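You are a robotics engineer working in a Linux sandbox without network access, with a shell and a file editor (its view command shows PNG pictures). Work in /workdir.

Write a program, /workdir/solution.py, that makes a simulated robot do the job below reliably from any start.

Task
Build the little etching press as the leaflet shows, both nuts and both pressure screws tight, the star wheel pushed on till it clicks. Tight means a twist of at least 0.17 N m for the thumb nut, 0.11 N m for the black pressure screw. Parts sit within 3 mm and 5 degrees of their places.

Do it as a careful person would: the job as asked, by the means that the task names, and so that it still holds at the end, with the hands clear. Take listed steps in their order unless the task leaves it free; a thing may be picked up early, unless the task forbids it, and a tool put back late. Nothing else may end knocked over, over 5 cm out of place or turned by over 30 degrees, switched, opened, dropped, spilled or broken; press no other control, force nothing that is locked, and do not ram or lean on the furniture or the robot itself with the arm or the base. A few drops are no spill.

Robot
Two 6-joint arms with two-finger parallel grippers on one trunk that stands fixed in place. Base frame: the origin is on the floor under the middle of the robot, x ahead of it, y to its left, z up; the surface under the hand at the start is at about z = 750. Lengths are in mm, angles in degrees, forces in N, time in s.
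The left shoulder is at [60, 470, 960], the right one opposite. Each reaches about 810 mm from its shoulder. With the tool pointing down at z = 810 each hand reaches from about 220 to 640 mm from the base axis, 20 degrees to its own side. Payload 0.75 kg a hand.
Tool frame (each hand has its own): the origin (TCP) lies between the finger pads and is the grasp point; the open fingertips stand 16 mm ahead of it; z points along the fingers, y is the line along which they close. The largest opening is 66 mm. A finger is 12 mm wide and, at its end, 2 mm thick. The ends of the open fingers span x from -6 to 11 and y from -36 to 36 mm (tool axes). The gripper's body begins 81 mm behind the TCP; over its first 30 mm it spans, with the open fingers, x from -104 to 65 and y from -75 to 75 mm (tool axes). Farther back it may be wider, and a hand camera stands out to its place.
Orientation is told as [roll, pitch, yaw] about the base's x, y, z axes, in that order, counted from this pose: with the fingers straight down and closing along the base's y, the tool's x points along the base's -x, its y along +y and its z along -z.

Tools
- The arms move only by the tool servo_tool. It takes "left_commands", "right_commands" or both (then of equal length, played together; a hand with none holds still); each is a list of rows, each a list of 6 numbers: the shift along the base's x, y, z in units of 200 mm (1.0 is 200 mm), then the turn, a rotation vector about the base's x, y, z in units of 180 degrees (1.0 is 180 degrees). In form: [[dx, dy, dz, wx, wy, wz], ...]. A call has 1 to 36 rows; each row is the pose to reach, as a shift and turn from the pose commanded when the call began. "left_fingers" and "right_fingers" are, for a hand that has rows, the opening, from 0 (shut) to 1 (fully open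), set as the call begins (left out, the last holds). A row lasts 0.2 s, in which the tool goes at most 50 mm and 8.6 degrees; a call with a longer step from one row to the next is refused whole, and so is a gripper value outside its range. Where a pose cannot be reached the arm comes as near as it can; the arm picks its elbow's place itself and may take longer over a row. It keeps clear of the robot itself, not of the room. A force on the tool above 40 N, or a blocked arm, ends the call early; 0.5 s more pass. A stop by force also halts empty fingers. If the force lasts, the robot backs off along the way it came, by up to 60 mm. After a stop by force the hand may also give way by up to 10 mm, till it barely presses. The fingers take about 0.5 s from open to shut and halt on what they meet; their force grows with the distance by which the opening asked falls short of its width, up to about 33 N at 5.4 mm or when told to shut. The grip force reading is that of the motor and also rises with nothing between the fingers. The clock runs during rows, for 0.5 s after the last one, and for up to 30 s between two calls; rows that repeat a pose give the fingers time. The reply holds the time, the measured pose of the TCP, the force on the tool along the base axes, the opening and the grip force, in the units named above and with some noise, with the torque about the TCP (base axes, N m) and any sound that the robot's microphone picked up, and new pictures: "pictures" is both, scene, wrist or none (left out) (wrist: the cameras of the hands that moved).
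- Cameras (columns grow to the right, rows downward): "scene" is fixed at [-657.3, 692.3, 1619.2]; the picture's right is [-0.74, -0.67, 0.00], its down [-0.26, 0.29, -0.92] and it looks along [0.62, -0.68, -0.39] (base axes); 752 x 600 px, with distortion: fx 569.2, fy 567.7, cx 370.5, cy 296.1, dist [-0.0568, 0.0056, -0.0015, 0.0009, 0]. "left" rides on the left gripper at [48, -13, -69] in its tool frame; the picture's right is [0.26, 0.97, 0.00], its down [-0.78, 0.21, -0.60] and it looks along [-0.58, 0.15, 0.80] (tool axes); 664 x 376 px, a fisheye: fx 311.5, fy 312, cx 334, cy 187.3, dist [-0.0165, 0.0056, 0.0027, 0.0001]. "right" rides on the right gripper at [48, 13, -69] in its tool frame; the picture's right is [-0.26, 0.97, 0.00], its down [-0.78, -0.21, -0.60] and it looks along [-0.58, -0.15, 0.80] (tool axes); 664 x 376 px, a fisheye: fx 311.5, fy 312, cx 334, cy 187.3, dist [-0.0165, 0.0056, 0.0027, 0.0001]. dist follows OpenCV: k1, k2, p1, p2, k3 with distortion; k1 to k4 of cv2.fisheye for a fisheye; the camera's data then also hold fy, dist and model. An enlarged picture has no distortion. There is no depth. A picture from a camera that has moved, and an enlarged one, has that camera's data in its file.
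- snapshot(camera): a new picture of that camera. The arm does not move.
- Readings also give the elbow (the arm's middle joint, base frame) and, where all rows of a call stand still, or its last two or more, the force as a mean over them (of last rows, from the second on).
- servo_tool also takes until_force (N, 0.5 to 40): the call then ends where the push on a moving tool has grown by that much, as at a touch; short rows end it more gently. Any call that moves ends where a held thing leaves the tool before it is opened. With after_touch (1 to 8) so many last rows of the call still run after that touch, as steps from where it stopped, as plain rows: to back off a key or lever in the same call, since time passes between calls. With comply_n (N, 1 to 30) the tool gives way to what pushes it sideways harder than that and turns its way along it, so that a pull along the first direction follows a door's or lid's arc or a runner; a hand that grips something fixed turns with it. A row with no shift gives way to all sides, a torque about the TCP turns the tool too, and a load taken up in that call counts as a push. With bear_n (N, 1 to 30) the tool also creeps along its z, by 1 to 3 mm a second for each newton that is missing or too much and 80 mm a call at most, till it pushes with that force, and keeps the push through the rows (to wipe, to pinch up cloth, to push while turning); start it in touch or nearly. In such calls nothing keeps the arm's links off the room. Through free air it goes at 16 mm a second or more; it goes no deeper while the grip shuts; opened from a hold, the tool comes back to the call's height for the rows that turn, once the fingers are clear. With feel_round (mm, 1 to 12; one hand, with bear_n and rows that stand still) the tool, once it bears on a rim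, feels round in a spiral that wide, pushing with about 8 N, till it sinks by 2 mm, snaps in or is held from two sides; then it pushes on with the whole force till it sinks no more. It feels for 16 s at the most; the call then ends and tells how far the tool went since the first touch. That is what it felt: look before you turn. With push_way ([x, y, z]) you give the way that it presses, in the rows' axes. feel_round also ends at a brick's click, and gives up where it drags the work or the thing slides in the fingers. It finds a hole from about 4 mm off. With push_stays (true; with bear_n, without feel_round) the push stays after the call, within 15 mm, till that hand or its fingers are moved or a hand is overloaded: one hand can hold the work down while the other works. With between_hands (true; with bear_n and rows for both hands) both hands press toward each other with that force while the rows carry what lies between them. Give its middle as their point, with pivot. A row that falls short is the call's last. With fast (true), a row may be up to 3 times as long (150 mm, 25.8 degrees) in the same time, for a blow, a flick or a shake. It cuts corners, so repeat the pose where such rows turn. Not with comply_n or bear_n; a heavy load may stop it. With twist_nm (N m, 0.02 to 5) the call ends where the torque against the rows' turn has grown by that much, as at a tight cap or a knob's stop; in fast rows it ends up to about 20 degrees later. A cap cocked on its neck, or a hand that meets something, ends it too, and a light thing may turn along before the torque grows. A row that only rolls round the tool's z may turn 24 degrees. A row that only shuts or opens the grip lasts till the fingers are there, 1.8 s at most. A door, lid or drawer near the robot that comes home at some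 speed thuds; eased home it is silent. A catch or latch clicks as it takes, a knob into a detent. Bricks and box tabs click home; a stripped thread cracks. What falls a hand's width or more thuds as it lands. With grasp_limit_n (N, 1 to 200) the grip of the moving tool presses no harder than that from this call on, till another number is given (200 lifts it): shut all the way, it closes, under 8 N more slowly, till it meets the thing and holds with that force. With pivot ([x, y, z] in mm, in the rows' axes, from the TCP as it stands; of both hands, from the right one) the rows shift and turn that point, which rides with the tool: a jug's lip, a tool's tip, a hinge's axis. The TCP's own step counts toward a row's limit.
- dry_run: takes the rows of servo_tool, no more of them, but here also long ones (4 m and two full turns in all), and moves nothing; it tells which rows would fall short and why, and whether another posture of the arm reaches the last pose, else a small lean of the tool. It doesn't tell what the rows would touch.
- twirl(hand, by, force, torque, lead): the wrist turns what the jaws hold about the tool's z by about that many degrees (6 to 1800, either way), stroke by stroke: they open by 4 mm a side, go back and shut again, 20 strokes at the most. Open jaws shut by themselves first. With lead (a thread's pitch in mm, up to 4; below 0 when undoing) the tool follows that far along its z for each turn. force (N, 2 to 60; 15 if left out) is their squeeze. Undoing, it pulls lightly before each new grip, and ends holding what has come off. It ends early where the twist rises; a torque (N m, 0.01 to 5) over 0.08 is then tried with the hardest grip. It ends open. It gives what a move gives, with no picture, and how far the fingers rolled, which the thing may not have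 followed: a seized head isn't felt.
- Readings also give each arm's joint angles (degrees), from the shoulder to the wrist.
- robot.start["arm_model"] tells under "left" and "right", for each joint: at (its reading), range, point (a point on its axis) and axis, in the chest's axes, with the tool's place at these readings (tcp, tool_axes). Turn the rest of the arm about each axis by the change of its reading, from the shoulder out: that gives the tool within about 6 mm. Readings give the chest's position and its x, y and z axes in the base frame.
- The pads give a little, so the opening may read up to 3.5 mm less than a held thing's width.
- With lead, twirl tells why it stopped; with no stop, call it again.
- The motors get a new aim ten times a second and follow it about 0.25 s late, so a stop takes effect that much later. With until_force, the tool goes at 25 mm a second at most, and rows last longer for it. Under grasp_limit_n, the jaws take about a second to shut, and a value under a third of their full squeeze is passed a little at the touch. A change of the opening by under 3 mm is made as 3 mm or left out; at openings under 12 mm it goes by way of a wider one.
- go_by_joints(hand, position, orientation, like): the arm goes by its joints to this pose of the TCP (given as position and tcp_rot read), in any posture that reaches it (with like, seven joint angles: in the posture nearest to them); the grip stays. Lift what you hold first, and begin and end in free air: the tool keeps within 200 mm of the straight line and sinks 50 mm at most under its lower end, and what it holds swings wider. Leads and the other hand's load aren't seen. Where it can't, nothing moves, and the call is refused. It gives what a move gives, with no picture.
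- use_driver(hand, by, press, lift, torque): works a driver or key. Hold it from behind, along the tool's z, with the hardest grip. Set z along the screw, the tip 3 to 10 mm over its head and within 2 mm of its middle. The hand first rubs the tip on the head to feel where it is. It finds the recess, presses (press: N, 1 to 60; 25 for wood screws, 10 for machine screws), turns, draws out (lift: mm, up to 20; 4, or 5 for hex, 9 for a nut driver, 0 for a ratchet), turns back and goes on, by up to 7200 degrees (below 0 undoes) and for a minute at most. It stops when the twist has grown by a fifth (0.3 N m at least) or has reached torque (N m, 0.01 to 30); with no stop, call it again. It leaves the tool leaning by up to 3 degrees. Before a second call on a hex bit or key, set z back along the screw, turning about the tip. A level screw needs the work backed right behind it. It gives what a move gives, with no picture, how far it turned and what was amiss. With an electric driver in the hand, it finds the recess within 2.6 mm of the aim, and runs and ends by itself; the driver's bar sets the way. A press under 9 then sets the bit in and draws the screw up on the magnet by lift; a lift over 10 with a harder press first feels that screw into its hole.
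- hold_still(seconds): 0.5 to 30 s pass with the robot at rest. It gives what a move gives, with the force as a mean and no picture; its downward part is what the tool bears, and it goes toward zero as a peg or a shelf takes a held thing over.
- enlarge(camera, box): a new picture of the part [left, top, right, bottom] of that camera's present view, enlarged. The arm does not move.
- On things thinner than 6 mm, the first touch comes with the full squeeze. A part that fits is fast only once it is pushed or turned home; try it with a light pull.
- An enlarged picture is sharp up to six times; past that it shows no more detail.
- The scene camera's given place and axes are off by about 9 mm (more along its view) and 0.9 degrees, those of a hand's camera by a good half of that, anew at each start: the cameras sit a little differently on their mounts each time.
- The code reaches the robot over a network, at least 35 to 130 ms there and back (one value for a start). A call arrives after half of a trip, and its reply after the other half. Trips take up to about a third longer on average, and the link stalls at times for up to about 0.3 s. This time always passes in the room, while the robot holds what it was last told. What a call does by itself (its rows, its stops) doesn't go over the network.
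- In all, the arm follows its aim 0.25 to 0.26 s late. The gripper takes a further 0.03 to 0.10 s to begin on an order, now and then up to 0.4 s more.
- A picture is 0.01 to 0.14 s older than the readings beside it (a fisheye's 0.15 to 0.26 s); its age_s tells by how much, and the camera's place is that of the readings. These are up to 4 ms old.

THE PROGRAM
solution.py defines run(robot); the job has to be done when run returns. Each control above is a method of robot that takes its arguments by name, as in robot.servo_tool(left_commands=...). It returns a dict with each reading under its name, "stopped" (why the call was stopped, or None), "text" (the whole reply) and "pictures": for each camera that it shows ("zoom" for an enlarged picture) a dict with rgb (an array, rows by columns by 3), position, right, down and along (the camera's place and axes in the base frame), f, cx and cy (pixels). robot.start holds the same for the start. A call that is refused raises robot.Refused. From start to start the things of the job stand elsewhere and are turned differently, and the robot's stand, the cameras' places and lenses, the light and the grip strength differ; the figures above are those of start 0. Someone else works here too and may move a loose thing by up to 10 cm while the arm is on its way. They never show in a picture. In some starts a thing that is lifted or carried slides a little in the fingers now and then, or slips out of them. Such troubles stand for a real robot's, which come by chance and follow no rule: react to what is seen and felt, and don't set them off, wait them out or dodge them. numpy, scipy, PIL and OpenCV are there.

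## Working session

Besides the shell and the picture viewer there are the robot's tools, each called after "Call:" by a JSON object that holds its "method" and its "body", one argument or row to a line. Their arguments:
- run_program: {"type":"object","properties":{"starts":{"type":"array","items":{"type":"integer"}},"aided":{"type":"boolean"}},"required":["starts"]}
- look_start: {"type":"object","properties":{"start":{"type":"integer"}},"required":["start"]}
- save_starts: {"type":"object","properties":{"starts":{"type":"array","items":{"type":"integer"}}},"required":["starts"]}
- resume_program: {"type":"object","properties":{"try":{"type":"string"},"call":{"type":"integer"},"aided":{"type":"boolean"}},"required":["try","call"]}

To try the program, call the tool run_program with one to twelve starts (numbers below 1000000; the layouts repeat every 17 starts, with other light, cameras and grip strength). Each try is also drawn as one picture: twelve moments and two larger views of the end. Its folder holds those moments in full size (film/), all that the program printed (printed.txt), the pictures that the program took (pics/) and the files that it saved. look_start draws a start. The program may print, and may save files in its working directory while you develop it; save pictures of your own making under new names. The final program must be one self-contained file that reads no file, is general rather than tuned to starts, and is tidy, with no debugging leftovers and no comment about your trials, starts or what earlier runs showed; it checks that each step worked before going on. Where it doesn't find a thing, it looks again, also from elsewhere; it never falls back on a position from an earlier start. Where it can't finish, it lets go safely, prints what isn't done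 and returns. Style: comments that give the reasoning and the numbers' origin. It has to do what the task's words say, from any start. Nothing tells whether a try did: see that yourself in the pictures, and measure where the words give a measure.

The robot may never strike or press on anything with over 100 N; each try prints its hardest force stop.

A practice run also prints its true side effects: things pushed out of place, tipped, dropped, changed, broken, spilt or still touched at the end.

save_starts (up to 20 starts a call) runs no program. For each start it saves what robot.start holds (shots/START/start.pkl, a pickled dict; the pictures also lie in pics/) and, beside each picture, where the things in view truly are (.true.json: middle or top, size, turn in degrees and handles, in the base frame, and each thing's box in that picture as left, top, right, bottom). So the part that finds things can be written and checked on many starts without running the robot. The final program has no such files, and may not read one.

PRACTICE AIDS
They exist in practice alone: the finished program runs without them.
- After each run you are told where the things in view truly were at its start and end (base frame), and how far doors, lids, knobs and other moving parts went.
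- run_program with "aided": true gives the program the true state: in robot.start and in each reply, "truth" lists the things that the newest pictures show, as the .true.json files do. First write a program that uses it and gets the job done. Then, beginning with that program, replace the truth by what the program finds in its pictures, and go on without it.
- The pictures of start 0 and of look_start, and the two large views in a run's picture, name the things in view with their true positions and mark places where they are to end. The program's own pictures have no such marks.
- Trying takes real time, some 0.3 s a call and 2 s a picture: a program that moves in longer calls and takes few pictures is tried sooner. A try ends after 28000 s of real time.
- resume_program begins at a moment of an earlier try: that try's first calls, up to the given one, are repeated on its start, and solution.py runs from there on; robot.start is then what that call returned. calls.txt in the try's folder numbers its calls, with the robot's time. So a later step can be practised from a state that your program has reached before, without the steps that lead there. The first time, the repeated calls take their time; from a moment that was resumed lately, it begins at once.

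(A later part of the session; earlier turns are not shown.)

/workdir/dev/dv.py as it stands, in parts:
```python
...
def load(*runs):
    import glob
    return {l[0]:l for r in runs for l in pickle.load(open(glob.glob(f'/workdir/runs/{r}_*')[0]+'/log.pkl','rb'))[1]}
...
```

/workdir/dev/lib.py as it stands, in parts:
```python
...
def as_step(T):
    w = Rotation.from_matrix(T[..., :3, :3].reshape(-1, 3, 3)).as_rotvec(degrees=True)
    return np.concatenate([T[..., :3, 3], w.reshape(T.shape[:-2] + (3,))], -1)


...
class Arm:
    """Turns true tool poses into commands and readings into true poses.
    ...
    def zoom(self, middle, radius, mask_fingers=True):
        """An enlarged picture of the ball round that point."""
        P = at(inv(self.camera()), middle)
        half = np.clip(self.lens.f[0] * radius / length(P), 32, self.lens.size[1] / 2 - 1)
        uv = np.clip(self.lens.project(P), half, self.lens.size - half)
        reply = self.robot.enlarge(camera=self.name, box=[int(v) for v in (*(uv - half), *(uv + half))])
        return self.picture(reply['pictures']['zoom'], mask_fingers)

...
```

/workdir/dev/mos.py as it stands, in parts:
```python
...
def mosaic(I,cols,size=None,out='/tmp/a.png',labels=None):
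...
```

```bash
cd /workdir; cat src/30_models.py src/40_arm.py
```

```text
# ---------------------------------------------------------------------------------------------
# The press and the hand. All sizes were measured by fitting these models to close-up pictures.
# The world's axes are those of the press frame: the origin lies under its middle on the work
# board, x runs along the rollers away from the nameplate, y along the bed, z up.
# ---------------------------------------------------------------------------------------------
CHEEK, NOTCH, STUD = 39, 72, 21     # x of the cheeks' middles; y of the guides' notches, of the studs


def frame_shape():
    half_cheek = [[(10.4, 8), (29, 8), (29, 105), (12.4, 105), (10.4, 103)],        # post
                  [(29, 8), (67.7, 8), (67.7, 38.3), (66, 40), (29, 40)],           # rail
                  [(67.7, 8), (76.3, 8), (76.3, 31), (67.7, 31)],                   # under the notch
                  [(76.3, 8), (92, 8), (86, 40), (78, 40), (76.3, 38.3)]]           # end
    prisms, studs = [box(-55, 55, -95, 95, 0, 8)], []
    for x in (-CHEEK, CHEEK):
        prisms += [box(x - 6, x + 6, -10.4, 10.4, 8, 12)]
        prisms += [prism(np.array(o) * [side, 1], 0, x - 6, x + 6) for o in half_cheek for side in (-1, 1)]
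        studs += lathe([(105, 3), (125, 3), (126, 2)], pose((x, -STUD * np.sign(x), 0)))
    plate = [(-45.1, 32, 17.3), (-45.1, 64, 17.3), (-45.1, 64, 29.4), (-45.1, 32, 29.4)]
    return Shape(prisms, studs, lines=list(zip(plate, np.roll(plate, 1, 0))), pitch=2.5)


FRAME = frame_shape()

BOARD = (-220, 112, -410, 412)      # the frame is fixed on this 10 mm board: x from, x to, y from, y to
LEAFLET = Shape([prism([(143, -10), (400, -10), (400, 330), (225, 330)], 1, -215, 215)], pitch=200)


def ground(P):
    """The level under these points: the board, or the table round it."""
    x, y = P[..., 0], P[..., 1]
    return np.where((x > BOARD[0]) & (x < BOARD[1]) & (y > BOARD[2]) & (y < BOARD[3]), 0., -10.)


# A finger's cross sections (z, x from, x to, y from, y to), y counted from half the opening.
FINGER = [(16, -2.5, 8, 0, 1.5), (-20, -15.5, 15, 3.5, 17.6), (-42, -27, 26, 5.5, 27), (-68, -22, 22, 7, 27)]
FINGERTIP = np.array([2.5, 0, 16])
# The rest of the hand as boxes: the fingers' rail, the camera, the housing opposite, the wrist.
HAND = [(-24, 24, -75, 75, -95, -66), (24, 64, -30, 30, -90, -58), (-104, -24, -24, 24, -130, -81),
        (-35, 35, -35, 35, -230, -95)]


def finger_pieces(opening):
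    pieces = []
    for side in (1, -1):
        rings = [[(x, side * (opening / 2 + y), z) for x, y in ((x0, y0), (x1, y0), (x1, y1), (x0, y1))]
                 for z, x0, x1, y0, y1 in FINGER]
        pieces += [loft(a, b) for a, b in zip(rings, rings[1:])]
    return pieces


def skin(pieces, pitch):
    """Points over the sides of lofted pieces."""
    points = []
    for V, _ in pieces:
        n = len(V) // 2
        for ring in np.linspace(V[:n], V[n:], int(length(V[n:] - V[:n]).max() / pitch) + 2):
            points += [between(a, b, pitch)[1:] for a, b in zip(ring, np.roll(ring, 1, 0))]
    return np.vstack(points)


TIP_SKIN, ROOT_SKIN = skin(finger_pieces(0)[:1], 4.5), skin(finger_pieces(0)[1:3], 10)
HAND_SKIN = skin([box(*b) for b in HAND], 22)


def both_fingers(points, opening):
    points = points + opening / 2 * Y
    return np.vstack([points, points * [1, -1, 1]])


def pinches(points, closing, leans, depth):
    """Tool poses in a part's axes. The fingers close along that axis and their tips pass the point by
    depth; at lean 0 they point along -z. The camera may be on either side."""
    grips = []
    for point in points:
        for lean in leans:
            for y in (closing, -closing):
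                R = turn(closing, lean) @ pose(R=np.c_[np.cross(y, -Z), y, -Z])
                grips.append(pose(point) @ R @ pose(depth * Z - FINGERTIP))
    return np.array(grips)


class Kind:
    """A kind of part.

    rests: turns that bring it from its own axes to each way it can lie, the usual one first;
    alike: turns that leave it as it is; holds: (width, tool poses) for each way to take it;
    tints: for each colour, points within the solid that show in it; squeeze: the grip's limit in N."""

    def __init__(self, name, count, shape, tints, rests, alike, holds=(), squeeze=200, stand=None):
        self.name, self.count, self.shape, self.squeeze, self.stand = name, count, shape, squeeze, stand
        self.tints = {colour: np.array(P, float) for colour, P in tints.items()}
        self.alike, self.round = np.array(alike), len(alike) > 4
        self.rests = [pose(-at(R, shape.middle) * [1, 1, 0] - at(R, shape.corners)[:, 2].min() * Z) @ R for R in rests]
        if holds:
            self.grips = np.vstack([grips for _, grips in holds])
            self.widths = np.concatenate([np.full(len(grips), width) for width, grips in holds])


def grid(xs, ys, zs):
    return [(x, y, z) for x in xs for y in ys for z in zs]


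def block_shape(flange, core):
    """A bearing block: a core with a V seat, 20 x 12.8, between two flanges that straddle a cheek."""
    flanges = [prism(np.array(flange) * [side, 1], 1, -14, 14) for side in (-1, 1)]
    halves = [prism(np.array(core[0]) * [side, 1], 0, -6.35, 6.35) for side in (-1, 1)]
    return Shape(flanges + halves + [box(-6.35, 6.35, -4.3, 4.3, *core[1])], pitch=.8)


def roller_shape(half, shaft=None):
    """A roller along z from the profile of its half; the long shaft points to -z."""
    other = [(-z, r) for z, r in half[::-1]]
    if shaft:
        other[:2] = [(z - shaft + half[-1][0], r) for z, r in other[:2]]
    return Shape(cones=lathe(other + half), pitch=1.5)


def star_shape():
    cones, balls = lathe([(0, 10.5), (34.6, 10.5), (36, 9.1)]), []
    for R in turn(Z, np.arange(0, 360, 90)):
        cones += lathe([(10.5, 2.5), (37, 2.5)], pose(9 * Z) @ R @ turn(Y, 90))
        balls.append((at(R, (43.3, 0, 9)), 6.4))
    return Shape(cones=cones, balls=balls, pitch=1.2)


SPINS, HALF_TURN = turn(Z, np.arange(0, 360, 15)), [SAME, turn(Z, 180)]
ON_SIDE, ON_END, UPSIDE_DOWN = turn(Y, 90), turn(X, 90), turn(X, 180)
ALL_ROUND, FROM_ABOVE, ACROSS = np.arange(-180, 180, 7.5), np.arange(-67.5, 68, 7.5), np.arange(45, 136, 7.5)
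ROLLER = [(26.5, 15), (28, 13.5), (28, 5), (34, 5), (34, 10), (44, 10), (44, 5), (45.2, 5), (46, 4.2)]
ROLLER_TINT = {'pale': grid([0], [0], [-24, -12, 0, 12, 24])}
BOTH_WAYS = np.vstack([SPINS, UPSIDE_DOWN @ SPINS])

SHORT = Kind('short bearing block', 2,
             block_shape([(6.4, 1), (7.4, 0), (9.4, 0), (9.4, 9), (8.4, 10), (7.4, 10), (6.4, 9)],
                         ([(4.3, 0), (10, 0), (10, 11.7), (4.3, 6)], (0, 6))),
             {'brass': grid([-8, 0, 8], [-8, 0, 8], [4])}, [SAME, UPSIDE_DOWN, ON_SIDE, ON_END], HALF_TURN,
             [(18.8, pinches([(0, 0, 6)], X, ALL_ROUND, 2)), (28, pinches([(0, 0, 6)], Y, ALL_ROUND[::2], 4))])
TALL = Kind('tall bearing block', 2,
            block_shape([(6.4, 4.2), (7.6, 3), (9.4, 3), (9.4, 26), (7.6, 26), (6.4, 24.8)],
                        ([(4.3, 26), (10, 26), (10, 0), (4.3, 5.7)], (5.7, 26))),
            {'red': grid([-7, 7], [-8, 8], [8, 15, 22])}, [SAME, UPSIDE_DOWN, ON_SIDE, ON_END], HALF_TURN,
            [(18.8, pinches([(0, 0, 18)], X, ALL_ROUND, 2)), (28, pinches([(0, 0, 15)], Y, ALL_ROUND[::2], 6))])
LOWER = Kind('lower roller', 1, roller_shape(ROLLER), ROLLER_TINT, [ON_SIDE], BOTH_WAYS,
             [(30, pinches([(0, 0, 0)], Y, ACROSS, 7))], stand=7)
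UPPER = Kind('long-shafted roller', 1, roller_shape(ROLLER, 67), ROLLER_TINT, [ON_SIDE], SPINS,
             [(30, pinches([(0, 0, 0)], Y, ACROSS, 7))], stand=7)
GUIDE = Kind('guide roller', 2, roller_shape([(30.1, 8), (31.6, 6.5), (31.6, 4), (44.5, 4), (45, 3.5)]),
             ROLLER_TINT, [ON_SIDE], BOTH_WAYS, [(16, pinches([(0, 0, 0)], Y, ACROSS, 4))], stand=7)
BED = Kind('bed', 1, Shape([box(-29, 29, -100, 100, 0, 8)], pitch=2),
           {'pale': grid([-20, 20], [-80, -40, 0, 40, 80], [7])}, [SAME], HALF_TURN,
           [(58, pinches([(0, 0, 4.5)], X, FROM_ABOVE, 1.5))], stand=9)
FELT = Kind('felt', 1, Shape([box(-27, 27, -55, 55, 0, 5)], pitch=2),
            {'pale': grid([-20, 20], [-45, -20, 0, 20, 45], [4])}, [SAME], HALF_TURN,
            [(54, pinches([(0, 43, 2.5)], X, FROM_ABOVE, 1.5))], squeeze=6, stand=9)
CROSSHEAD = Kind('crosshead', 1,
                 Shape([prism([(-48, 0), (48, 0), (48, 7), (47, 8), (-47, 8), (-48, 7)], 1, -29, 29)],
                       rings=[((s * CHEEK, y, 8), r) for s in (-1, 1) for y, r in ((-s * STUD, 3.5), (0, 4.25))]),
                 {'green': grid([-25, 0, 25], [-20, 0, 20], [7])}, [SAME], HALF_TURN,
                 [(58, pinches([(0, 0, 4.5)], Y, FROM_ABOVE, 1.5))], stand=9)
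NUT = Kind('thumb nut', 2,
           Shape(cones=lathe([(0, 7), (4.5, 7), (4.5, 12.2), (14, 12.2)]),
                 rings=[((0, 0, 0), 3.5), ((0, 0, 14), 3.5)], pitch=.8),
           {'brass': circle(10 * Z, 8, 8)[0]}, [SAME, UPSIDE_DOWN, ON_SIDE], SPINS,
           [(24.4, pinches([(0, 0, 9.5)], Y, ALL_ROUND, 3))])
SCREW = Kind('pressure screw', 2,
             Shape(cones=lathe([(0, 2.4), (1.6, 4), (11, 4), (11, 6), (14, 6), (14, 4), (35.6, 4), (35.6, 13),
                                (36.6, 14), (48, 14), (49, 13)]), pitch=.8),
             {'black': circle(42 * Z, 8, 8)[0]}, [ON_SIDE, UPSIDE_DOWN], SPINS,
             [(28, pinches([(0, 0, 42.5)], Y, ALL_ROUND, 3))])
STAR = Kind('star wheel', 1, star_shape(), {'black': grid([0], [0], [22, 26, 30]), 'red': circle(9 * Z, 43.3, 4)[0]},
            [SAME], SPINS, [(21, pinches([(0, 0, 26)], Y, FROM_ABOVE, 5))])
BUSH = Kind('wooden bush', 2, Shape(cones=lathe([(0, 14), (20, 14)]), rings=[((0, 0, 20), 5)]),
            {'wood': circle(16 * Z, 9, 8)[0]}, [SAME], SPINS)
KINDS = [UPPER, LOWER, GUIDE, BED, FELT, CROSSHEAD, STAR, SCREW, TALL, NUT, SHORT, BUSH]


# ---------------------------------------------------------------------------------------------
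# One arm. Joint angles q: shoulder azimuth, upper arm from the upright, elbow bend, forearm roll,
# wrist bend, tool roll. Link lengths and ranges follow from robot.start["arm_model"].
# ---------------------------------------------------------------------------------------------
UPPER_ARM, FOREARM, TOOL = 305.94, 300., 199.7
OPEN = 66.
DOWN = turn(Y, 180)                 # the tool at roll, pitch and yaw 0
# Some degrees inside the joints' ranges, and 10 degrees off the stretched elbow and straight wrist.
LOWEST = np.array([-120, -45, 10, -160, 12, -168])
HIGHEST = np.array([120, 77, 152, 160, 120, 168])
# Friction holds each joint this far short of its aim; weight draws it this far per N m.
PLAY = np.array([.22, .68, .48, .14, .28, .36])
SAG = np.array([0, .17, .18, .8, .35, 0])
# How far the arm may differ from what the motors tell: its foot (6), each joint's zero (6) and the
# camera's mount (6). The foot's values also take up the first, rough sight of the frame.
ARM_DOUBT = np.array([40, 40, 20, 1, 1, 8, .01, 3, 3, 5, 4, 4, 5, 5, 5, .6, .6, .6])


def links(q):
    """The poses of the six links, counted from the shoulder."""
    T, poses = SAME, []
    for j, (axis, reach) in enumerate(((Z, 0), (Y, 0), (Y, UPPER_ARM), (Z, FOREARM), (Y, 0), (Z, 0))):
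        T = T @ pose(reach * Z) @ turn(axis, q[..., j])
        poses.append(T)
    return poses


def forward(q):
    return links(q)[-1] @ pose(TOOL * Z)


def inverse(T):
    """Joint angles with the elbow up; where T is too far, the elbow comes out straight."""
    wrist = T[..., :3, 3] - TOOL * T[..., :3, 2]
    far = length(wrist)
    bend = np.arccos(np.clip((far ** 2 - UPPER_ARM ** 2 - FOREARM ** 2) / (2 * UPPER_ARM * FOREARM), -1, 1))
    lean = np.arccos(wrist[..., 2] / far) - np.arctan2(FOREARM * np.sin(bend), UPPER_ARM + FOREARM * np.cos(bend))
    q = np.degrees([np.arctan2(wrist[..., 1], wrist[..., 0]), lean, bend])
    M = turn(Y, -q[1] - q[2]) @ turn(Z, -q[0]) @ T
    rest = [np.arctan2(M[..., 1, 2], M[..., 0, 2]), np.arccos(np.clip(M[..., 2, 2], -1, 1)),
            np.arctan2(M[..., 2, 1], -M[..., 2, 0])]
    return np.stack([*q, *np.degrees(rest)], -1)


def sag(q):
    """Degrees by which the links' weight draws each joint; the masses (kg) are rough estimates."""
    L = links(q)
    masses = [(1, .8, .7 * UPPER_ARM), (2, .4, .35 * FOREARM), (3, .4, -.15 * FOREARM), (5, .67, 92)]
    torque = np.zeros(np.shape(q))
    for j, axis in enumerate((2, 1, 1, 2, 1, 2)):
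        for link, mass, out in masses:
            if link >= j:
                lever = at(L[link], out * Z) - L[j][..., :3, 3]
                torque[..., j] += (np.cross(lever, -.00981 * mass * Z) * L[j][..., :3, axis]).sum(-1)
    return SAG * torque


def reachable(q):
    return ((q > LOWEST) & (q < HIGHEST)).all(-1)


class Trouble(Exception):
    """A step did not go as planned."""


class Arm:
    """Turns true tool poses into commands and readings into true poses.

    The motors' readings are off by several degrees, but in a steady way: a fixed error of the arm's
    foot, of each joint's zero and of the camera's mount. These are solved from sights of the frame."""

    def __init__(self, robot, name):
        self.robot, self.name = robot, name
        start = robot.start
        self.shoulder = pose(np.add(start['arm_model'][name]['point'][1], np.round(start['chest position'])))
        self.read(start)
        self.lens = Picture(start['pictures'][name])
        self.told_mount = inv(self.told) @ self.lens.told
        self.told_foot = pose(-750 * Z) @ self.shoulder     # until the frame is found
        self.sights = []
        self.errors, self.doubt = np.zeros(18), np.diag(ARM_DOUBT ** 2)
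        self.aim, self.anchored = self.told, False      # the commanded pose, and whether it is sure
        self.bias, self.side = np.zeros(6), np.zeros(6)
        self.opening, self.held = OPEN, None

    def read(self, reply):
        self.reply = reply
        rot = Rotation.from_euler('xyz', reply[self.name + '_tcp_rot'], degrees=True).as_matrix()
        self.told = pose(reply[self.name + '_position'], rot) @ DOWN
        self.q = inverse(inv(self.shoulder) @ self.told)
        self.width = reply[self.name + '_grip_width']

    # ----- true poses
    def tool(self, q=None, errors=None):
        e = self.errors if errors is None else errors
        return self.told_foot @ step(e[..., :6]) @ forward((self.q if q is None else q) + e[..., 6:12])

    def mount(self, errors=None):
        return self.told_mount @ step((self.errors if errors is None else errors)[..., 12:])

    def camera(self, q=None, errors=None):
        return self.tool(q, errors) @ self.mount(errors)

    def joints(self, T):
        q = inverse(inv(self.told_foot @ step(self.errors[:6])) @ T)
        return np.where(q[..., 2:3] > 1, q - self.errors[6:12], 0)      # 0 is never reachable

    def camera_slopes(self, q):
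        """How the frame's pose in the camera's axes changes with each error, for a stack of postures."""
        nudged = self.camera(q[:, None], self.errors + .01 * np.eye(18))
        return np.swapaxes(as_step(nudged @ inv(self.camera(q))[:, None]), 1, 2) / .01

    def calibrate(self, picture, fit):
        """Takes one more sight of the frame into the estimate of the arm's errors."""
        floor = np.diag(np.square([.1, .1, .1, .03, .03, .03]))        # the readings' rounding
        self.sights.append((picture.q, inv(fit.T) @ picture.camera, np.linalg.inv(np.linalg.inv(fit.weight) + floor)))
        q, cameras, weights = map(np.array, zip(*self.sights))
        prior = np.diag(ARM_DOUBT ** -2.)
        for round_ in range(8):
            miss, J = as_step(cameras @ inv(self.camera(q))), self.camera_slopes(q)
            odd = np.einsum('ni,nij,nj->n', miss, weights, miss) * (round_ > 2)
            W = weights / (1 + odd / 30)[:, None, None]                # a false sight counts little
            self.doubt = np.linalg.inv(prior + np.einsum('nia,nij,njb->ab', J, W, J))
            self.errors = self.errors + self.doubt @ (np.einsum('nia,nij,nj->a', J, W, miss) - prior @ self.errors)

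    # ----- pictures
    def picture(self, data, mask_fingers=True):
        picture = Picture(data)
        picture.q = inverse(inv(self.shoulder) @ picture.told @ inv(self.told_mount))
        picture.camera = self.camera(picture.q)
        if mask_fingers:
            mask = np.zeros(picture.rgb.shape[:2], np.uint8)
            for piece in finger_pieces(self.width):
                P = at(inv(self.mount()), skin([piece], 8))
                uv = picture.project(P[P[:, 2] > 5])
                cv2.fillConvexPoly(mask, cv2.convexHull(np.clip(uv, -9000, 9000).astype(np.int32)), 1)
            rim = 2 * int(picture.f[0] / 110) + 1       # about 0.7 mm more at the fingertips
            picture.fingers = cv2.dilate(mask, np.ones((rim, rim))) > 0
        return picture

    def snapshot(self):
        return self.picture(self.robot.snapshot(camera=self.name)['pictures'][self.name])

    def zoom(self, middle, radius, mask_fingers=True):
        """An enlarged picture of the ball round that point."""
        P = at(inv(self.camera()), middle)
        half = np.clip(self.lens.f[0] * radius / length(P), 32, self.lens.size[1] / 2 - 1)
        uv = np.clip(self.lens.project(P), half, self.lens.size - half)
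        reply = self.robot.enlarge(camera=self.name, box=[int(v) for v in (*(uv - half), *(uv + half))])
        return self.picture(reply['pictures']['zoom'], mask_fingers)

    # ----- moving
    def anchor(self):
        """Rows count from the commanded pose, which no reply tells; this makes it known. Free air only."""
        T = self.shoulder @ forward(self.q - sag(self.q))
        rot = Rotation.from_matrix((T @ DOWN)[:3, :3]).as_euler('xyz', degrees=True)
        self.read(self.robot.go_by_joints(hand=self.name, position=T[:3, 3].tolist(), orientation=rot.tolist()))
        self.aim, self.anchored = T, True
        self.bias, self.side = np.zeros(6), np.zeros(6)

    def aims(self, path):
        """The commands that take the joints along the path: each leads its joint by the play."""
        here, side, sides = self.q, self.side, []
        for q in path:
            moves = abs(q - here) > .04
            here, side = np.where(moves, q, here), np.where(moves, np.sign(q - here), side)
            sides.append(side)
        return self.shoulder @ forward(path - sag(path) + self.bias + PLAY * np.array(sides)), side

    def rows(self, aims):
        turns = as_step(aims @ inv(self.aim))[:, 3:]
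        return np.c_[(aims[:, :3, 3] - self.aim[:3, 3]) / 200, turns / 180].round(6).tolist()

    def send(self, aims, **options):
        self.read(self.robot.servo_tool(**{self.name + '_commands': self.rows(aims)}, **options))
        self.aim = aims[-1]
        if self.reply['stopped']:
            self.aim, self.anchored = self.shoulder @ forward(self.q - sag(self.q)), False
            self.bias, self.side = np.zeros(6), np.zeros(6)
            raise Trouble(f"the {self.name} arm was stopped: {self.reply['stopped']}")

    def follow(self, path, learn=0., **options):
        """Goes along a path of joint angles, one row each. In free air, that share of what the joints
        miss at its end is added to their aims from then on."""
        aims, self.side = self.aims(np.asarray(path))
        rows = []
        for a, b in zip([self.aim, *aims], aims):       # taking up the play can make a row too long
            d = as_step(inv(a) @ b)
            n = int(max(length(d[:3]) / 49, length(d[3:]) / 8.5)) + 1
            rows += [a @ step(d * k / n) for k in range(1, n + 1)]
        for first in range(0, len(rows), 36):
            self.send(np.array(rows[first:first + 36]), **options)
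        self.bias = self.bias + learn * np.clip(path[-1] - self.q, -1.5, 1.5)

    def paced(self, way, pace=42.):
        """Rows along a list of postures, at pace mm or 8 degrees a row, easing in and out."""
        dense = np.vstack([between(a, b, 1.5) for a, b in zip(way, way[1:])])
        d = as_step(inv(forward(dense[:-1])) @ forward(dense[1:]))
        time = np.r_[0, np.cumsum(np.maximum(length(d[:, :3]) / pace, length(d[:, 3:]) / 8) + 1e-9)]
        n = int(time[-1] + 2.2)
        speeds = np.minimum(1, np.minimum(np.arange(n) + 1, np.arange(n, 0, -1) - .5) / 2)
        ticks = np.cumsum(speeds) / speeds.sum() * time[-1]
        return np.stack([np.interp(ticks, time, column) for column in dense.T], 1)

    def set_fingers(self, opening, **options):
        self.opening = opening
        self.send(self.aim[None], **{self.name + '_fingers': float(np.clip(opening / OPEN, 0, 1))}, **options)
```

```bash
cd /workdir; cat src/50_site.py dev/x_survey.py dev/build.py; cat runs/013_start7/notes.txt | head -80
```

```text
# ---------------------------------------------------------------------------------------------
# What stands where, and paths that keep clear of it.
# ---------------------------------------------------------------------------------------------
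class Site:
    """A map of the greatest height at each millimetre: all obstacles count as solid down to the table."""
    CORNER, SIZE = np.array([-500, -850]), np.array([900, 1700])

    def __init__(self, solids):
        self.heights = np.full(self.SIZE, -10, np.float32)
        x0, x1, y0, y1 = BOARD - np.repeat(self.CORNER, 2)
        self.heights[x0:x1, y0:y1] = 0
        self.widened = {}
        for shape, T in solids:
            for body, planes in zip(shape.bodies, np.split(shape.planes, shape.first[1:])):
                self.add(at(T, body), planes @ inv(T))

    def add(self, corners, planes):
        lo = np.clip(np.floor(corners[:, :2].min(0) - self.CORNER), 0, self.SIZE - 1).astype(int)
        hi = np.clip(np.ceil(corners[:, :2].max(0) - self.CORNER) + 1, 1, self.SIZE).astype(int)
        x, y = np.ogrid[lo[0]:hi[0], lo[1]:hi[1]]
        top, bottom = corners[:, 2].max(), corners[:, 2].min()
        for a, b, c, d in planes:
            room = .3 - (a * (x + self.CORNER[0]) + b * (y + self.CORNER[1]) + d)
            if c > -1e-3:
                top = np.minimum(top, room / max(c, 1e-3))
            else:
                bottom = np.maximum(bottom, room / c)
        patch = self.heights[lo[0]:hi[0], lo[1]:hi[1]]
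        np.maximum(patch, np.where(top >= bottom, top, -10), out=patch)

    def over(self, P, margin):
        """How high the points are over the highest thing within margin mm of them."""
        if margin not in self.widened:
            self.widened[margin] = cv2.dilate(self.heights, np.ones((2 * margin + 1,) * 2)).astype(np.float16)
        i = np.clip(P[..., 0] + (.5 - self.CORNER[0]), 0, self.SIZE[0] - 1).astype(np.int32)
        j = np.clip(P[..., 1] + (.5 - self.CORNER[1]), 0, self.SIZE[1] - 1).astype(np.int32)
        return P[..., 2] - self.widened[margin][i, j]

    def clears(self, tools, opening, carried=None, wide=False):
        """Which of the tool poses keep the hand clear: by a millimetre at the fingertips for careful
        moves, or widely for quick ones, in which the arm strays by up to a centimetre."""
        groups = [(HAND_SKIN, *((18, 16) if wide else (10, 4))),
                  (both_fingers(TIP_SKIN, opening), *((10, 12) if wide else (1, 0))),
                  (both_fingers(ROOT_SKIN, opening), *((10, 12) if wide else (4, 2)))]
        if carried is not None:
            groups.append((carried, *((10, 12) if wide else (1, 0))))
        clear = np.ones(len(tools), bool)
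        for points, margin, height in groups:
            for some in np.array_split(np.flatnonzero(clear), clear.sum() // 200 + 1):
                clear[some] = (self.over(at(tools[some], points), margin) > height).all(1)
        return clear


def strain(q):
    """A cost that keeps postures away from the joints' ends, the stretched elbow and the straight wrist."""
    near = np.maximum(0, 1 - np.minimum(q - LOWEST, HIGHEST - q) / [10, 8, 15, 25, 18, 25])
    return np.where(reachable(q), (2 * near ** 2).sum(-1), np.inf)


def effort(a, b):
    """About the seconds that a move between two postures takes."""
    return (np.abs(a - b) / [25, 25, 35, 40, 40, 40]).max(-1)


def find_way(arm, site, goal):
    """Postures from here to the goal. Tipping the upper arm back lifts the hand even at full stretch."""
    carried = None if arm.held is None else at(arm.held.grip, arm.held.kind.shape.P[::3])
    ends = arm.tool(np.array([arm.q, goal]))[:, None, :3, 3]
    for lifts in sorted(((a, b) for a in (0, 4, 9, 16, 26) for b in (0, 4, 9, 16, 26)), key=sum):
        way = [arm.q, *(np.maximum(q - lift * np.eye(6)[1], LOWEST) for q, lift in zip((arm.q, goal), lifts)), goal]
        tools = arm.tool(np.vstack([between(a, b, 1.2) for a, b in zip(way, way[1:])]))
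        # Near its ends the way is as close to things as the ends are, and the arm is slow there.
        at_end = length(tools[:, :3, 3] - ends).min(0) < 22
        at_end[0] = False
        if site.clears(tools[at_end], arm.opening, carried).all() \
                and site.clears(tools[1:][~at_end[1:]], arm.opening, carried, wide=True).all():
            return way
    return None


def travel(arm, site, goal, **options):
    """A quick move through free air. False where there is no way or the robot itself is in it."""
    way = find_way(arm, site, goal)
    if way is None:
        return False
    if not arm.anchored:
        arm.anchor()
    path = arm.paced(way)
    trial = arm.rows(arm.aims(path)[0][::-1][::len(path) // 36 + 1][::-1])
    if 'every row' not in arm.robot.dry_run(**{arm.name + '_commands': trial})['text']:
        note('dry run refuses', goal)  # DEV
        return False
    arm.bias = arm.bias * .5
    arm.follow(path, learn=.7, **options)
    return True


def views(arm, site, target, distances, lowest=45, count=500):
    """Postures that show the target between the open fingers, from at least `lowest` degrees up."""
    random = np.random.default_rng(int(arm.reply['t'] * 10))
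    spin, roll = random.uniform(-180, 180, (2, count))
    slant = np.degrees(np.arccos(random.uniform(np.sin(np.radians(lowest)), 1, count)))
    # The fingers take up the picture's lower half, so the target is put 8 degrees above its middle.
    cameras = pose(target) @ turn(Z, spin) @ turn(Y, 180 - slant) @ turn(Z, roll) \
        @ pose(-random.uniform(*distances, count)[:, None] * Z) @ turn(X, -8)
    q = arm.joints(cameras @ inv(arm.mount()))
    q = q[strain(q) < 1]
    return q[site.clears(arm.tool(q), OPEN, wide=True)]


def travel_to_best(arm, site, postures, costs):
    for i in np.argsort(costs + effort(postures, arm.q) + strain(postures))[:8]:
        if travel(arm, site, postures[i]):
            return True
    return False


def park(arm, site):
    """Takes the hand up and out to its own side, where the other arm never comes."""
    side = np.sign(arm.shoulder[1, 3])
    if side * arm.q[0] < 5 or arm.q[1] > 5:
        travel_to_best(arm, site, np.array([[side * a, -5, 100, 0, 80, r] for a in (10, 25) for r in (0, arm.q[5])]), 0)


# ---------------------------------------------------------------------------------------------
# Finding the frame, and calibrating an arm on it.
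# ---------------------------------------------------------------------------------------------
FRAME_TINT = np.array(grid([-20, 0, 20], [-80, -50, 50, 80], [8]) + grid([-39, 39], [-20, 20], [50, 90]), float)


def green_patches(picture):
    """The middles of green patches on the table that are large enough for the frame, largest first."""
    mask = cv2.morphologyEx(picture.colour('green').astype(np.uint8), cv2.MORPH_OPEN, np.ones((5, 5)))
    _, _, stats, centres = cv2.connectedComponentsWithStats(mask)
    spots = picture.on_plane(centres[1:], 30)
    areas = stats[1:, 4] * (length(spots - picture.camera[:3, 3]) / picture.f[0]) ** 2
    return [spots[i] for i in np.argsort(-areas) if areas[i] > 4000 and length(spots[i] - picture.camera[:3, 3]) < 750]


def match_frame(picture, poses, within):
    """The best fit of the frame that starts from one of these poses."""
    scores, pixels = slide(FRAME, poses, picture, within)
    eye, fits = picture.camera[:3, 3], []
    for i in np.argsort(-scores)[:6]:
        middle = at(poses[i], FRAME.middle)
        moved = eye + picture.camera[:3, :3] @ picture.rays(pixels[i]) * length(middle - eye)
        fits.append(Fit(FRAME, pose(moved - middle) @ poses[i], [picture], [20, 20, 20, 6, 6, 6], 12))
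        if fits[-1].score > .6:
            break
    best = max(fits, key=lambda fit: fit.score)
    green = picture.sample(picture.colour('green'), picture.pixels(at(best.T, FRAME_TINT))).mean()
    note('frame', len(poses), scores.max(), [round(f.score, 2) for f in fits], best.count, green, as_step(best.T))  # DEV
    return best if best.score > .45 and best.count > 500 and green > .5 else None


def find_frame(arm):
    """Looks for the frame and makes it the origin of this arm's world. The hand stays high meanwhile."""
    random = np.random.default_rng(0)
    site = Site([(Shape([box(-499, 399, -849, 849, 0, 140)], pitch=900), SAME)])
    for y in (0, 200, -200, 0, 350, -350):
        arm.told_foot = pose((-500, 0, -755)) @ arm.shoulder
        spot = np.array([0, y, 30.])
        for _ in range(3):
            q = views(arm, site, spot, (300, 380), 40, 1500)
            q = q[at(arm.tool(q), HAND_SKIN)[..., 0].max(1) < max(spot[0], -50) + 70]     # short of the leaflet
            if not travel_to_best(arm, site, q, angle(arm.camera(q)[:, :3, 0], Y) / 20):
                break
            picture = arm.snapshot()
            patches = green_patches(picture)
            if not patches:
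                break
            spot = patches[0]
            # The hand may be tilted by several degrees; the nameplate faces the robot more or less.
            poses = pose(spot) @ step(random.normal(size=(200, 6)) * [0, 0, 10, 4, 4, 10]) @ pose(-30 * Z)
            fit = match_frame(picture, poses, 40)
            if fit:
                yaw = np.degrees(np.arctan2(fit.T[1, 0], fit.T[0, 0]))
                move = inv(pose(fit.T[:3, 3] * [1, 1, 0]) @ turn(Z, yaw * (abs(yaw) > 12)))
                arm.told_foot, picture.camera, fit.T = move @ arm.told_foot, move @ picture.camera, move @ fit.T
                arm.calibrate(picture, fit)
                return
    raise Trouble(f'the {arm.name} hand cannot find the press frame')


def calibrate(arm, site):
    """Looks at the frame from the postures that tell most about the arm's errors, until these leave
    less than half a millimetre of doubt."""
    random = np.random.default_rng(0)
    noise = np.diag(np.square([.2, .2, .3, .08, .08, .06]))
    for _ in range(16):
        rough = len(arm.sights) < 3
        q = views(arm, site, FRAME.middle - 15 * Z, (290, 360) if rough else (215, 330), 35, 1500)
        q = q[at(arm.tool(q), np.vstack([HAND_SKIN, FINGERTIP]))[..., 2].min(1) > (185 if rough else 145)]
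        J = arm.camera_slopes(q)
        spread = J @ arm.doubt @ np.swapaxes(J, 1, 2)
        if len(arm.sights) >= 8 and np.median(np.trace(spread[:, :3, :3], axis1=1, axis2=2)) < .3 ** 2:
            return
        gain = np.linalg.slogdet(np.eye(6) + spread @ np.linalg.inv(noise))[1]
        if not travel_to_best(arm, site, q, -5 * gain / gain.std() / 3):
            continue
        picture = arm.zoom(FRAME.middle - 15 * Z, 125)
        J = arm.camera_slopes(picture.q[None])[0]
        guesses = random.multivariate_normal(np.zeros(6), J @ arm.doubt @ J.T, 80)
        fit = match_frame(picture, step(guesses if abs(guesses).max() > 3 else np.zeros((1, 6))), abs(guesses).max())
        if fit:
            arm.calibrate(picture, fit)
    if len(arm.sights) < 6:
        raise Trouble(f'the {arm.name} hand sees the frame too seldom to be calibrated')
def run(robot):
    arms=[Arm(robot,h) for h in('left','right')]
    high=Site([(Shape([box(-499,399,-849,849,0,140)],pitch=900),SAME)])
    for a in arms: a.told_foot=pose((-500,0,-755))@a.shoulder
    park(arms[0],high)
    site=Site([(FRAME,SAME),(LEAFLET,SAME),(Shape([box(-499,399,-849,849,0,45)],pitch=900),SAME)])
    out=[]
    for a in arms[::-1]:
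        find_frame(a);calibrate(a,site);note(a.name,a.reply['t'],len(a.sights),a.errors)
        side=np.sign(a.shoulder[1,3])
        for k,y in enumerate(side*np.arange(70,620,160)):
            for x in (-170,40)[::1-2*(k%2)]:
                q=views(a,site,np.array([x,y,0.]),(270,330),45,2500)
                q=q[at(a.tool(q),np.vstack([HAND_SKIN,FINGERTIP]))[...,2].min(1)>150]
                C=a.camera(q)
                if travel_to_best(a,site,q,angle(C[:,:3,0],Y)/15+angle(C[:,:3,2],-Z)/10):
                    d=robot.snapshot(camera=a.name)['pictures'][a.name];out.append((a.name,d,a.width))
                else: note('no view',x,y)
        park(a,site);note(a.reply['t'])
    pickle.dump((robot.start,{a.name:(a.told_foot,a.errors) for a in arms},out),open('survey.pkl','wb'))
import sys,glob,re
final='final' in sys.argv
src=''.join(open(f).read() for f in sorted(glob.glob('/workdir/src/[0-9]*.py')))
if final: src=''.join(l for l in src.splitlines(True) if '# DEV' not in l)
open('/workdir/dev/lib.py','w').write(src)
extra=[a for a in sys.argv[1:] if a.endswith('.py')]
if extra: src+='\n'+open(extra[0]).read()
if 'lib' not in sys.argv: open('/workdir/solution.py','w').write(src)
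1| frame 200 0.69 [np.float64(0.81)] 1427 0.95 [-47.85   2.32   3.94  -0.33   0.64   2.17]
1| frame 80 0.72 [np.float64(0.79)] 1405 0.65 [ 7.53 -2.08  2.97  0.23 -0.84 -1.09]
1| frame 80 0.66 [np.float64(0.8)] 1304 0.7 [ 5.5  -4.46  1.89 -0.37 -0.43 -0.21]
1| frame 1 0.65 [np.float64(0.83)] 1365 1.0 [-0.26  3.05  0.94  0.41  0.12 -0.1 ]
1| frame 1 0.68 [np.float64(0.83)] 1362 0.95 [-0.83 -0.04  0.06  0.09  0.14  0.08]
1| frame 1 0.73 [np.float64(0.81)] 1215 0.35 [-1.22 -0.62 -0.32 -0.13  0.08  0.17]
2| frame 1 0.67 [np.float64(0.5)] 1196 0.3 [-0.59 -1.16 -7.27  0.81  0.05 -0.05]
2| frame 1 0.71 [np.float64(0.3)] 1206 0.2 [13.08 -7.84  0.87  1.28 -1.02 -1.37]
2| frame 1 0.71 [np.float64(0.55)] 1219 0.35 [-0.93 -0.63 -4.51  1.98  0.75  0.01]
2| frame 1 0.72 [np.float64(0.5)] 1209 0.3 [-1.03 -2.   -5.28  2.53  0.78 -0.02]
2| frame 1 0.71 [np.float64(0.53)] 1209 0.3 [-0.86 -1.18 -5.27  2.24  0.76 -0.09]
2| frame 1 0.75 [np.float64(0.79)] 997 0.35 [-0.68 -1.12 -0.94 -0.22 -0.    0.06]
2| frame 1 0.6 [np.float64(0.84)] 1286 1.0 [-0.27  0.37  0.39 -0.09 -0.02  0.01]
2| frame 1 0.65 [np.float64(0.54)] 1067 0.35 [-0.35  0.07 -6.35  2.63 -0.84 -0.06]
2| frame 1 0.72 [np.float64(0.52)] 1158 0.3 [-0.32 -2.03 -4.9   1.82  0.01  0.26]
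3| frame 1 0.71 [np.float64(0.46)] 1204 0.3 [-0.64 -1.78 -7.28  1.34  0.38  0.09]
3| frame 1 0.65 [np.float64(0.75)] 1150 0.4 [-0.48 -0.4  -1.02 -0.09  0.15 -0.2 ]
3| right 48.1 6 [-7.49  3.   -8.2  -0.09  0.24  0.13  0.    0.   -0.33 -0.88 -0.7   2.36 -1.76  1.37 -0.32 -0.01 -0.42 -0.22]
3| 67.5
3| frame 200 0.67 [np.float64(0.85)] 1433 1.0 [-16.49   8.79  22.45   5.22  -6.4   -2.63]
4| frame 80 0.75 [np.float64(0.34), np.float64(0.79)] 1377 1.0 [ 3.39 11.97 -3.5   0.65 -0.39  0.65]
4| frame 80 0.67 [np.float64(0.84)] 1431 1.0 [ 1.01 -1.8   1.74 -0.02 -0.03 -0.01]
4| frame 1 0.62 [np.float64(0.85)] 1361 1.0 [ 1.4  -2.91  0.55 -0.09  0.06  0.04]
4| frame 1 0.64 [np.float64(0.74)] 1145 0.95 [-1.27  1.63 -0.19  0.69 -0.27 -0.12]
4| frame 1 0.7 [np.float64(0.84)] 1412 1.0 [ 1.03 -1.2  -0.24 -0.03 -0.06 -0.34]
4| frame 1 0.63 [np.float64(0.78)] 1321 1.0 [-0.09  1.46  0.02  0.12 -0.03  0.23]
4| frame 1 0.65 [np.float64(0.74)] 1214 1.0 [-1.52  0.56  0.59  0.21 -0.02 -0.2 ]
4| left 102.2 8 [24.13 15.44 -8.81 -0.38  0.    2.69  0.   -0.14  0.02 -7.89 -1.24 -0.55  3.   -0.1   2.9   0.21  0.04 -0.03]
5| 122.5
```

```bash
cd /workdir; cat runs/013_start1/notes.txt | cut -c1-200 | head -70; ls runs/013_start7/pics | head -50; cat dev/mos.py; head -30 runs/013_start7/calls.txt | cut -c1-200
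```

```text
1| frame 200 0.72 [np.float64(0.81)] 1403 0.95 [83.01 33.52  1.14 -0.59 -1.46 -2.47]
1| frame 80 0.76 [np.float64(0.83)] 1365 0.55 [-30.89  22.8    5.29   0.53   0.64   0.68]
1| frame 80 0.67 [np.float64(0.84)] 1304 0.9 [11.59 -2.71  7.64 -0.24 -0.49 -0.02]
1| frame 1 0.66 [np.float64(0.85)] 1398 1.0 [-0.25  0.47  0.25  0.05 -0.12  0.05]
1| frame 1 0.61 [np.float64(0.84)] 1392 1.0 [ 0.63  1.91  1.56  0.35 -0.    0.28]
1| frame 1 0.61 [np.float64(0.84)] 1345 1.0 [-2.21 -0.46 -1.56  0.36  0.36  0.06]
1| frame 1 0.62 [np.float64(0.83)] 1276 0.65 [-3.53  3.04  1.31  0.52  0.45  0.47]
2| frame 1 0.61 [np.float64(0.84)] 1353 0.65 [ 0.65  2.39  1.78 -0.18 -0.15  0.51]
2| right 27.2 8 [ 22.81 -19.35  -7.68  -0.36   0.89  -0.45  -0.    -0.64  -0.41   1.07  -0.65  -2.58   4.34  -0.02 -21.03   0.11  -0.2   -0.28]
2| dry run refuses [ 50.49  59.04  24.93  14.15 105.07  42.07]
2| dry run refuses [ 48.77  55.59  30.74  16.16 102.26  38.64]
2| dry run refuses [41.65 55.39 35.99 27.04 98.14 41.69]
2| dry run refuses [ 45.74  59.89  27.35  22.39 100.57  54.38]
2| dry run refuses [42.3  51.59 42.82 25.68 93.62 38.05]
2| dry run refuses [41.66 55.95 38.28 24.63 97.58 23.88]
2| dry run refuses [43.34 52.51 41.35 21.63 96.25 22.77]
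2| dry run refuses [ 52.75  61.32  17.36  11.95 110.33  45.4 ]
2| no view -170 -70.0
2| dry run refuses [41.63 61.53 21.37  3.42 89.28 20.73]
2| dry run refuses [37.69 52.34 36.75 10.81 81.24 18.71]
2| dry run refuses [36.89 52.39 38.11 12.85 79.1  20.89]
2| dry run refuses [31.22 56.23 33.69 24.8  80.91 29.15]
2| dry run refuses [45.4  64.05 20.09  0.17 83.92 47.57]
2| dry run refuses [30.06 59.06 28.79 29.19 81.39 45.83]
2| dry run refuses [31.98 53.92 40.72 25.23 73.51 31.53]
2| dry run refuses [26.92 61.27 25.04 26.11 90.92  3.52]
2| no view 40 -70.0
2| dry run refuses [28.16 51.81 37.26  5.82 92.61 16.63]
2| dry run refuses [28.58 53.07 33.71  3.61 96.46  9.03]
2| dry run refuses [35.6  40.75 57.44 -4.69 77.95 21.57]
2| dry run refuses [29.85 46.37 43.21  1.42 91.71  6.42]
2| dry run refuses [22.71 48.92 45.54 13.47 86.23  9.78]
2| dry run refuses [24.47 53.09 34.41 14.69 93.11 33.17]
2| 44.6
2| frame 200 0.63 [np.float64(0.8)] 1279 0.75 [49.33 47.6  10.21 -1.58 -0.24  2.59]
2| frame 80 0.67 [np.float64(0.77)] 1282 1.0 [ 6.68 -5.33  1.43  0.33  1.12  1.08]
2| frame 80 0.66 [np.float64(0.84)] 1377 1.0 [ 1.01 -1.05  3.02  0.09 -0.53  0.37]
3| frame 1 0.64 [np.float64(0.83)] 1376 0.95 [-4.85  2.83 -4.77 -0.42  0.03  0.28]
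3| frame 1 0.65 [np.float64(0.74)] 1193 1.0 [ 0.32  3.18 -3.21  0.56 -0.11  0.11]
3| dry run refuses [-68.66  68.08  22.23  53.27 104.25  28.58]
3| dry run refuses [-66.46  61.64  33.71  55.82  93.75  52.4 ]
3| dry run refuses [-62.48  65.56  23.33  43.19  99.11  24.19]
3| dry run refuses [-67.43  34.7   79.54  63.87  68.57  41.07]
3| dry run refuses [-66.14  41.95  61.17  49.1   81.93  28.57]
3| dry run refuses [-67.5   52.53  50.73  60.68  83.06  62.28]
3| frame 1 0.63 [np.float64(0.8)] 1402 0.95 [ 0.21  1.25  0.56  0.05 -0.36 -0.69]
3| dry run refuses [-72.08  64.04  31.7   55.62 103.16  22.87]
3| frame 1 0.67 [np.float64(0.82)] 1383 0.95 [-0.96 -0.09 -1.42  0.06  0.23 -0.29]
3| dry run refuses [-69.52  70.19  18.15  52.21 107.26  21.03]
3| dry run refuses [-62.14  58.61  40.05  46.38  87.33  28.39]
3| dry run refuses [-63.33  35.59  66.94  44.94  76.66  30.07]
3| dry run refuses [-62.15  27.48  82.41  51.75  63.5   33.81]
3| dry run refuses [-62.52  44.72  50.45  42.83  86.39  38.52]
3| dry run refuses [-65.66  30.15  87.2   60.4   63.08  19.58]
3| dry run refuses [-70.05  31.73  93.19  71.61  65.51  13.53]
3| frame 1 0.61 [np.float64(0.84)] 1391 1.0 [-1.24 -0.09  0.91  0.43  0.32 -0.49]
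3| frame 1 0.65 [np.float64(0.83)] 1380 1.0 [0.05 0.53 0.51 0.25 0.06 0.19]
3| left 74.9 9 [  1.58  -2.77 -10.86   0.4    0.43  -0.2   -0.    -0.77   0.08   0.14   1.87   2.19  -0.1    4.49   2.48  -0.43   0.21   0.22]
4| 92.8
000_left.json
000_left.png
000_right.json
000_right.png
000_scene.json
000_scene.png
008_right.json
008_right.png
011_zoom.json
011_zoom.png
015_zoom.json
015_zoom.png
019_zoom.json
019_zoom.png
022_zoom.json
022_zoom.png
026_zoom.json
026_zoom.png
030_zoom.json
030_zoom.png
033_zoom.json
033_zoom.png
036_zoom.json
036_zoom.png
040_zoom.json
040_zoom.png
043_zoom.json
043_zoom.png
046_zoom.json
046_zoom.png
050_zoom.json
050_zoom.png
053_zoom.json
053_zoom.png
056_zoom.json
056_zoom.png
060_zoom.json
060_zoom.png
063_zoom.json
063_zoom.png
066_right.json
066_right.png
070_right.json
070_right.png
073_right.json
073_right.png
076_right.json
076_right.png
080_right.json
080_right.png
import sys,pickle,cv2,numpy as np,re
def mosaic(I,cols,size=None,out='/tmp/a.png',labels=None):
    if size: I=[cv2.resize(i,(size,int(size*i.shape[0]/i.shape[1])),interpolation=cv2.INTER_AREA) for i in I]
    H=max(i.shape[0] for i in I);W=max(i.shape[1] for i in I)
    M=np.zeros((H*((len(I)+cols-1)//cols),W*cols,3),np.uint8)
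    for k,i in enumerate(I):
        y,x=k//cols*H,k%cols*W
        M[y:y+i.shape[0],x:x+i.shape[1]]=i
        if labels: cv2.putText(M,labels[k],(x+4,y+16),0,0.55,(255,255,0),2)
    cv2.imwrite(out,M[:,:,::-1])
if __name__=='__main__':
    L=pickle.load(open(sys.argv[1]+'/log.pkl','rb'))[1]
    S=[l for l in L if re.fullmatch(sys.argv[2],l[0])]
    mosaic([l[2]['rgb'][::-1,::-1] for l in S],int(sys.argv[3]),int(sys.argv[4]),labels=[l[0] for l in S])
1 0.9 s go_by_joints
2 1.0 s dry_run
3 3.7 s servo_tool
4 4.6 s go_by_joints
5 4.8 s dry_run
6 6.4 s servo_tool
7 6.6 s snapshot
8 6.9 s dry_run
9 11.3 s servo_tool
10 11.5 s enlarge
11 11.8 s dry_run
12 14.2 s servo_tool
13 14.4 s enlarge
14 14.7 s dry_run
15 17.2 s servo_tool
16 17.3 s enlarge
17 17.6 s dry_run
18 21.9 s servo_tool
19 22.0 s enlarge
20 22.3 s dry_run
21 25.5 s servo_tool
22 25.7 s enlarge
23 25.9 s dry_run
24 27.6 s servo_tool
25 27.7 s enlarge
26 28.0 s dry_run
27 29.2 s servo_tool
28 29.4 s enlarge
29 29.6 s dry_run
30 31.1 s servo_tool
```

```bash
cd /workdir/dev; python - <<'E'
import glob,cv2
from mos import mosaic
F=sorted(glob.glob('../runs/013_start7/pics/*zoom.png'))[:16]
mosaic([cv2.imread(f)[:,:,::-1] for f in F],4,330,labels=[f[-12:] for f in F])
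E
python - <<'E'
import pickle,numpy as np
np.set_printoptions(precision=2,suppress=True,linewidth=200)
import sys; sys.path.insert(0,'/workdir/dev')
from lib import *
for k in range(17):
    s=pickle.load(open(f'/workdir/shots/{k}/start.pkl','rb'))
    class R: start=s
    print(k,*[np.r_[as_step(Arm(R,h).told_mount)[:3]] for h in('left','right')], Arm(R,'left').lens.f,Arm(R,'left').lens.size, Arm(R,'left').shoulder[:3,3], Arm(R,'right').shoulder[:3,3],np.abs(Arm(R,'right').q-s['right_joint angles'][:6] if 0 else 0))
E
```

```text
0 [ 48.16 -12.43 -69.73] [ 48.42  13.32 -69.1 ] [311.5 312. ] [664 376] [ 60. 470. 960.] [  60. -470.  960.] 0
1 [ 47.55 -12.25 -69.47] [ 41.76  12.02 -60.96] [311.5 312. ] [664 376] [ 60. 470. 960.] [  60. -470.  960.] 0
2 [ 48.25 -12.56 -69.26] [ 48.55  13.02 -69.45] [311.5 312. ] [664 376] [ 60. 470. 960.] [  60. -470.  960.] 0
3 [ 47.2  -13.22 -69.8 ] [ 47.27  12.32 -69.14] [311.5 312. ] [664 376] [ 60. 470. 960.] [  60. -470.  960.] 0
4 [ 48.12 -13.39 -69.75] [ 48.11  12.1  -69.07] [311.5 312. ] [664 376] [ 60. 470. 960.] [  60. -470.  960.] 0
5 [ 47.77 -12.39 -69.46] [ 47.67  13.26 -69.24] [311.5 312. ] [664 376] [ 60. 470. 960.] [  60. -470.  960.] 0
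6 [ 48.38 -12.44 -69.35] [ 48.22  12.98 -69.05] [311.5 312. ] [664 376] [ 60. 470. 960.] [  60. -470.  960.] 0
7 [ 47.17 -12.69 -69.77] [ 47.2   12.5  -69.01] [311.5 312. ] [664 376] [ 60. 470. 960.] [  60. -470.  960.] 0
8 [ 47.62 -12.99 -69.7 ] [ 47.55  11.86 -69.11] [311.5 312. ] [664 376] [ 60. 470. 960.] [  60. -470.  960.] 0
9 [ 48.15 -13.02 -69.52] [ 48.42  12.87 -69.1 ] [311.5 312. ] [664 376] [ 60. 470. 960.] [  60. -470.  960.] 0
10 [ 47.29 -12.53 -69.44] [ 47.27  12.5  -69.1 ] [311.5 312. ] [664 376] [ 60. 470. 960.] [  60. -470.  960.] 0
11 [ 48.5  -12.98 -69.58] [ 48.53  12.39 -69.07] [311.5 312. ] [664 376] [ 60. 470. 960.] [  60. -470.  960.] 0
12 [ 47.72 -12.15 -69.53] [ 47.14  12.76 -69.13] [311.5 312. ] [664 376] [ 60. 470. 960.] [  60. -470.  960.] 0
13 [ 47.35 -13.21 -69.54] [ 47.48  12.11 -69.47] [311.5 312. ] [664 376] [ 60. 470. 960.] [  60. -470.  960.] 0
14 [ 47.25 -12.67 -69.57] [ 47.17  12.84 -69.06] [311.5 312. ] [664 376] [ 60. 470. 960.] [  60. -470.  960.] 0
15 [ 47.57 -12.63 -69.52] [ 47.05  12.4  -69.19] [311.5 312. ] [664 376] [ 60. 470. 960.] [  60. -470.  960.] 0
16 [ 47.05 -12.37 -69.67] [ 46.92  12.56 -69.08] [311.5 312. ] [664 376] [ 60. 470. 960.] [  60. -470.  960.] 0
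```

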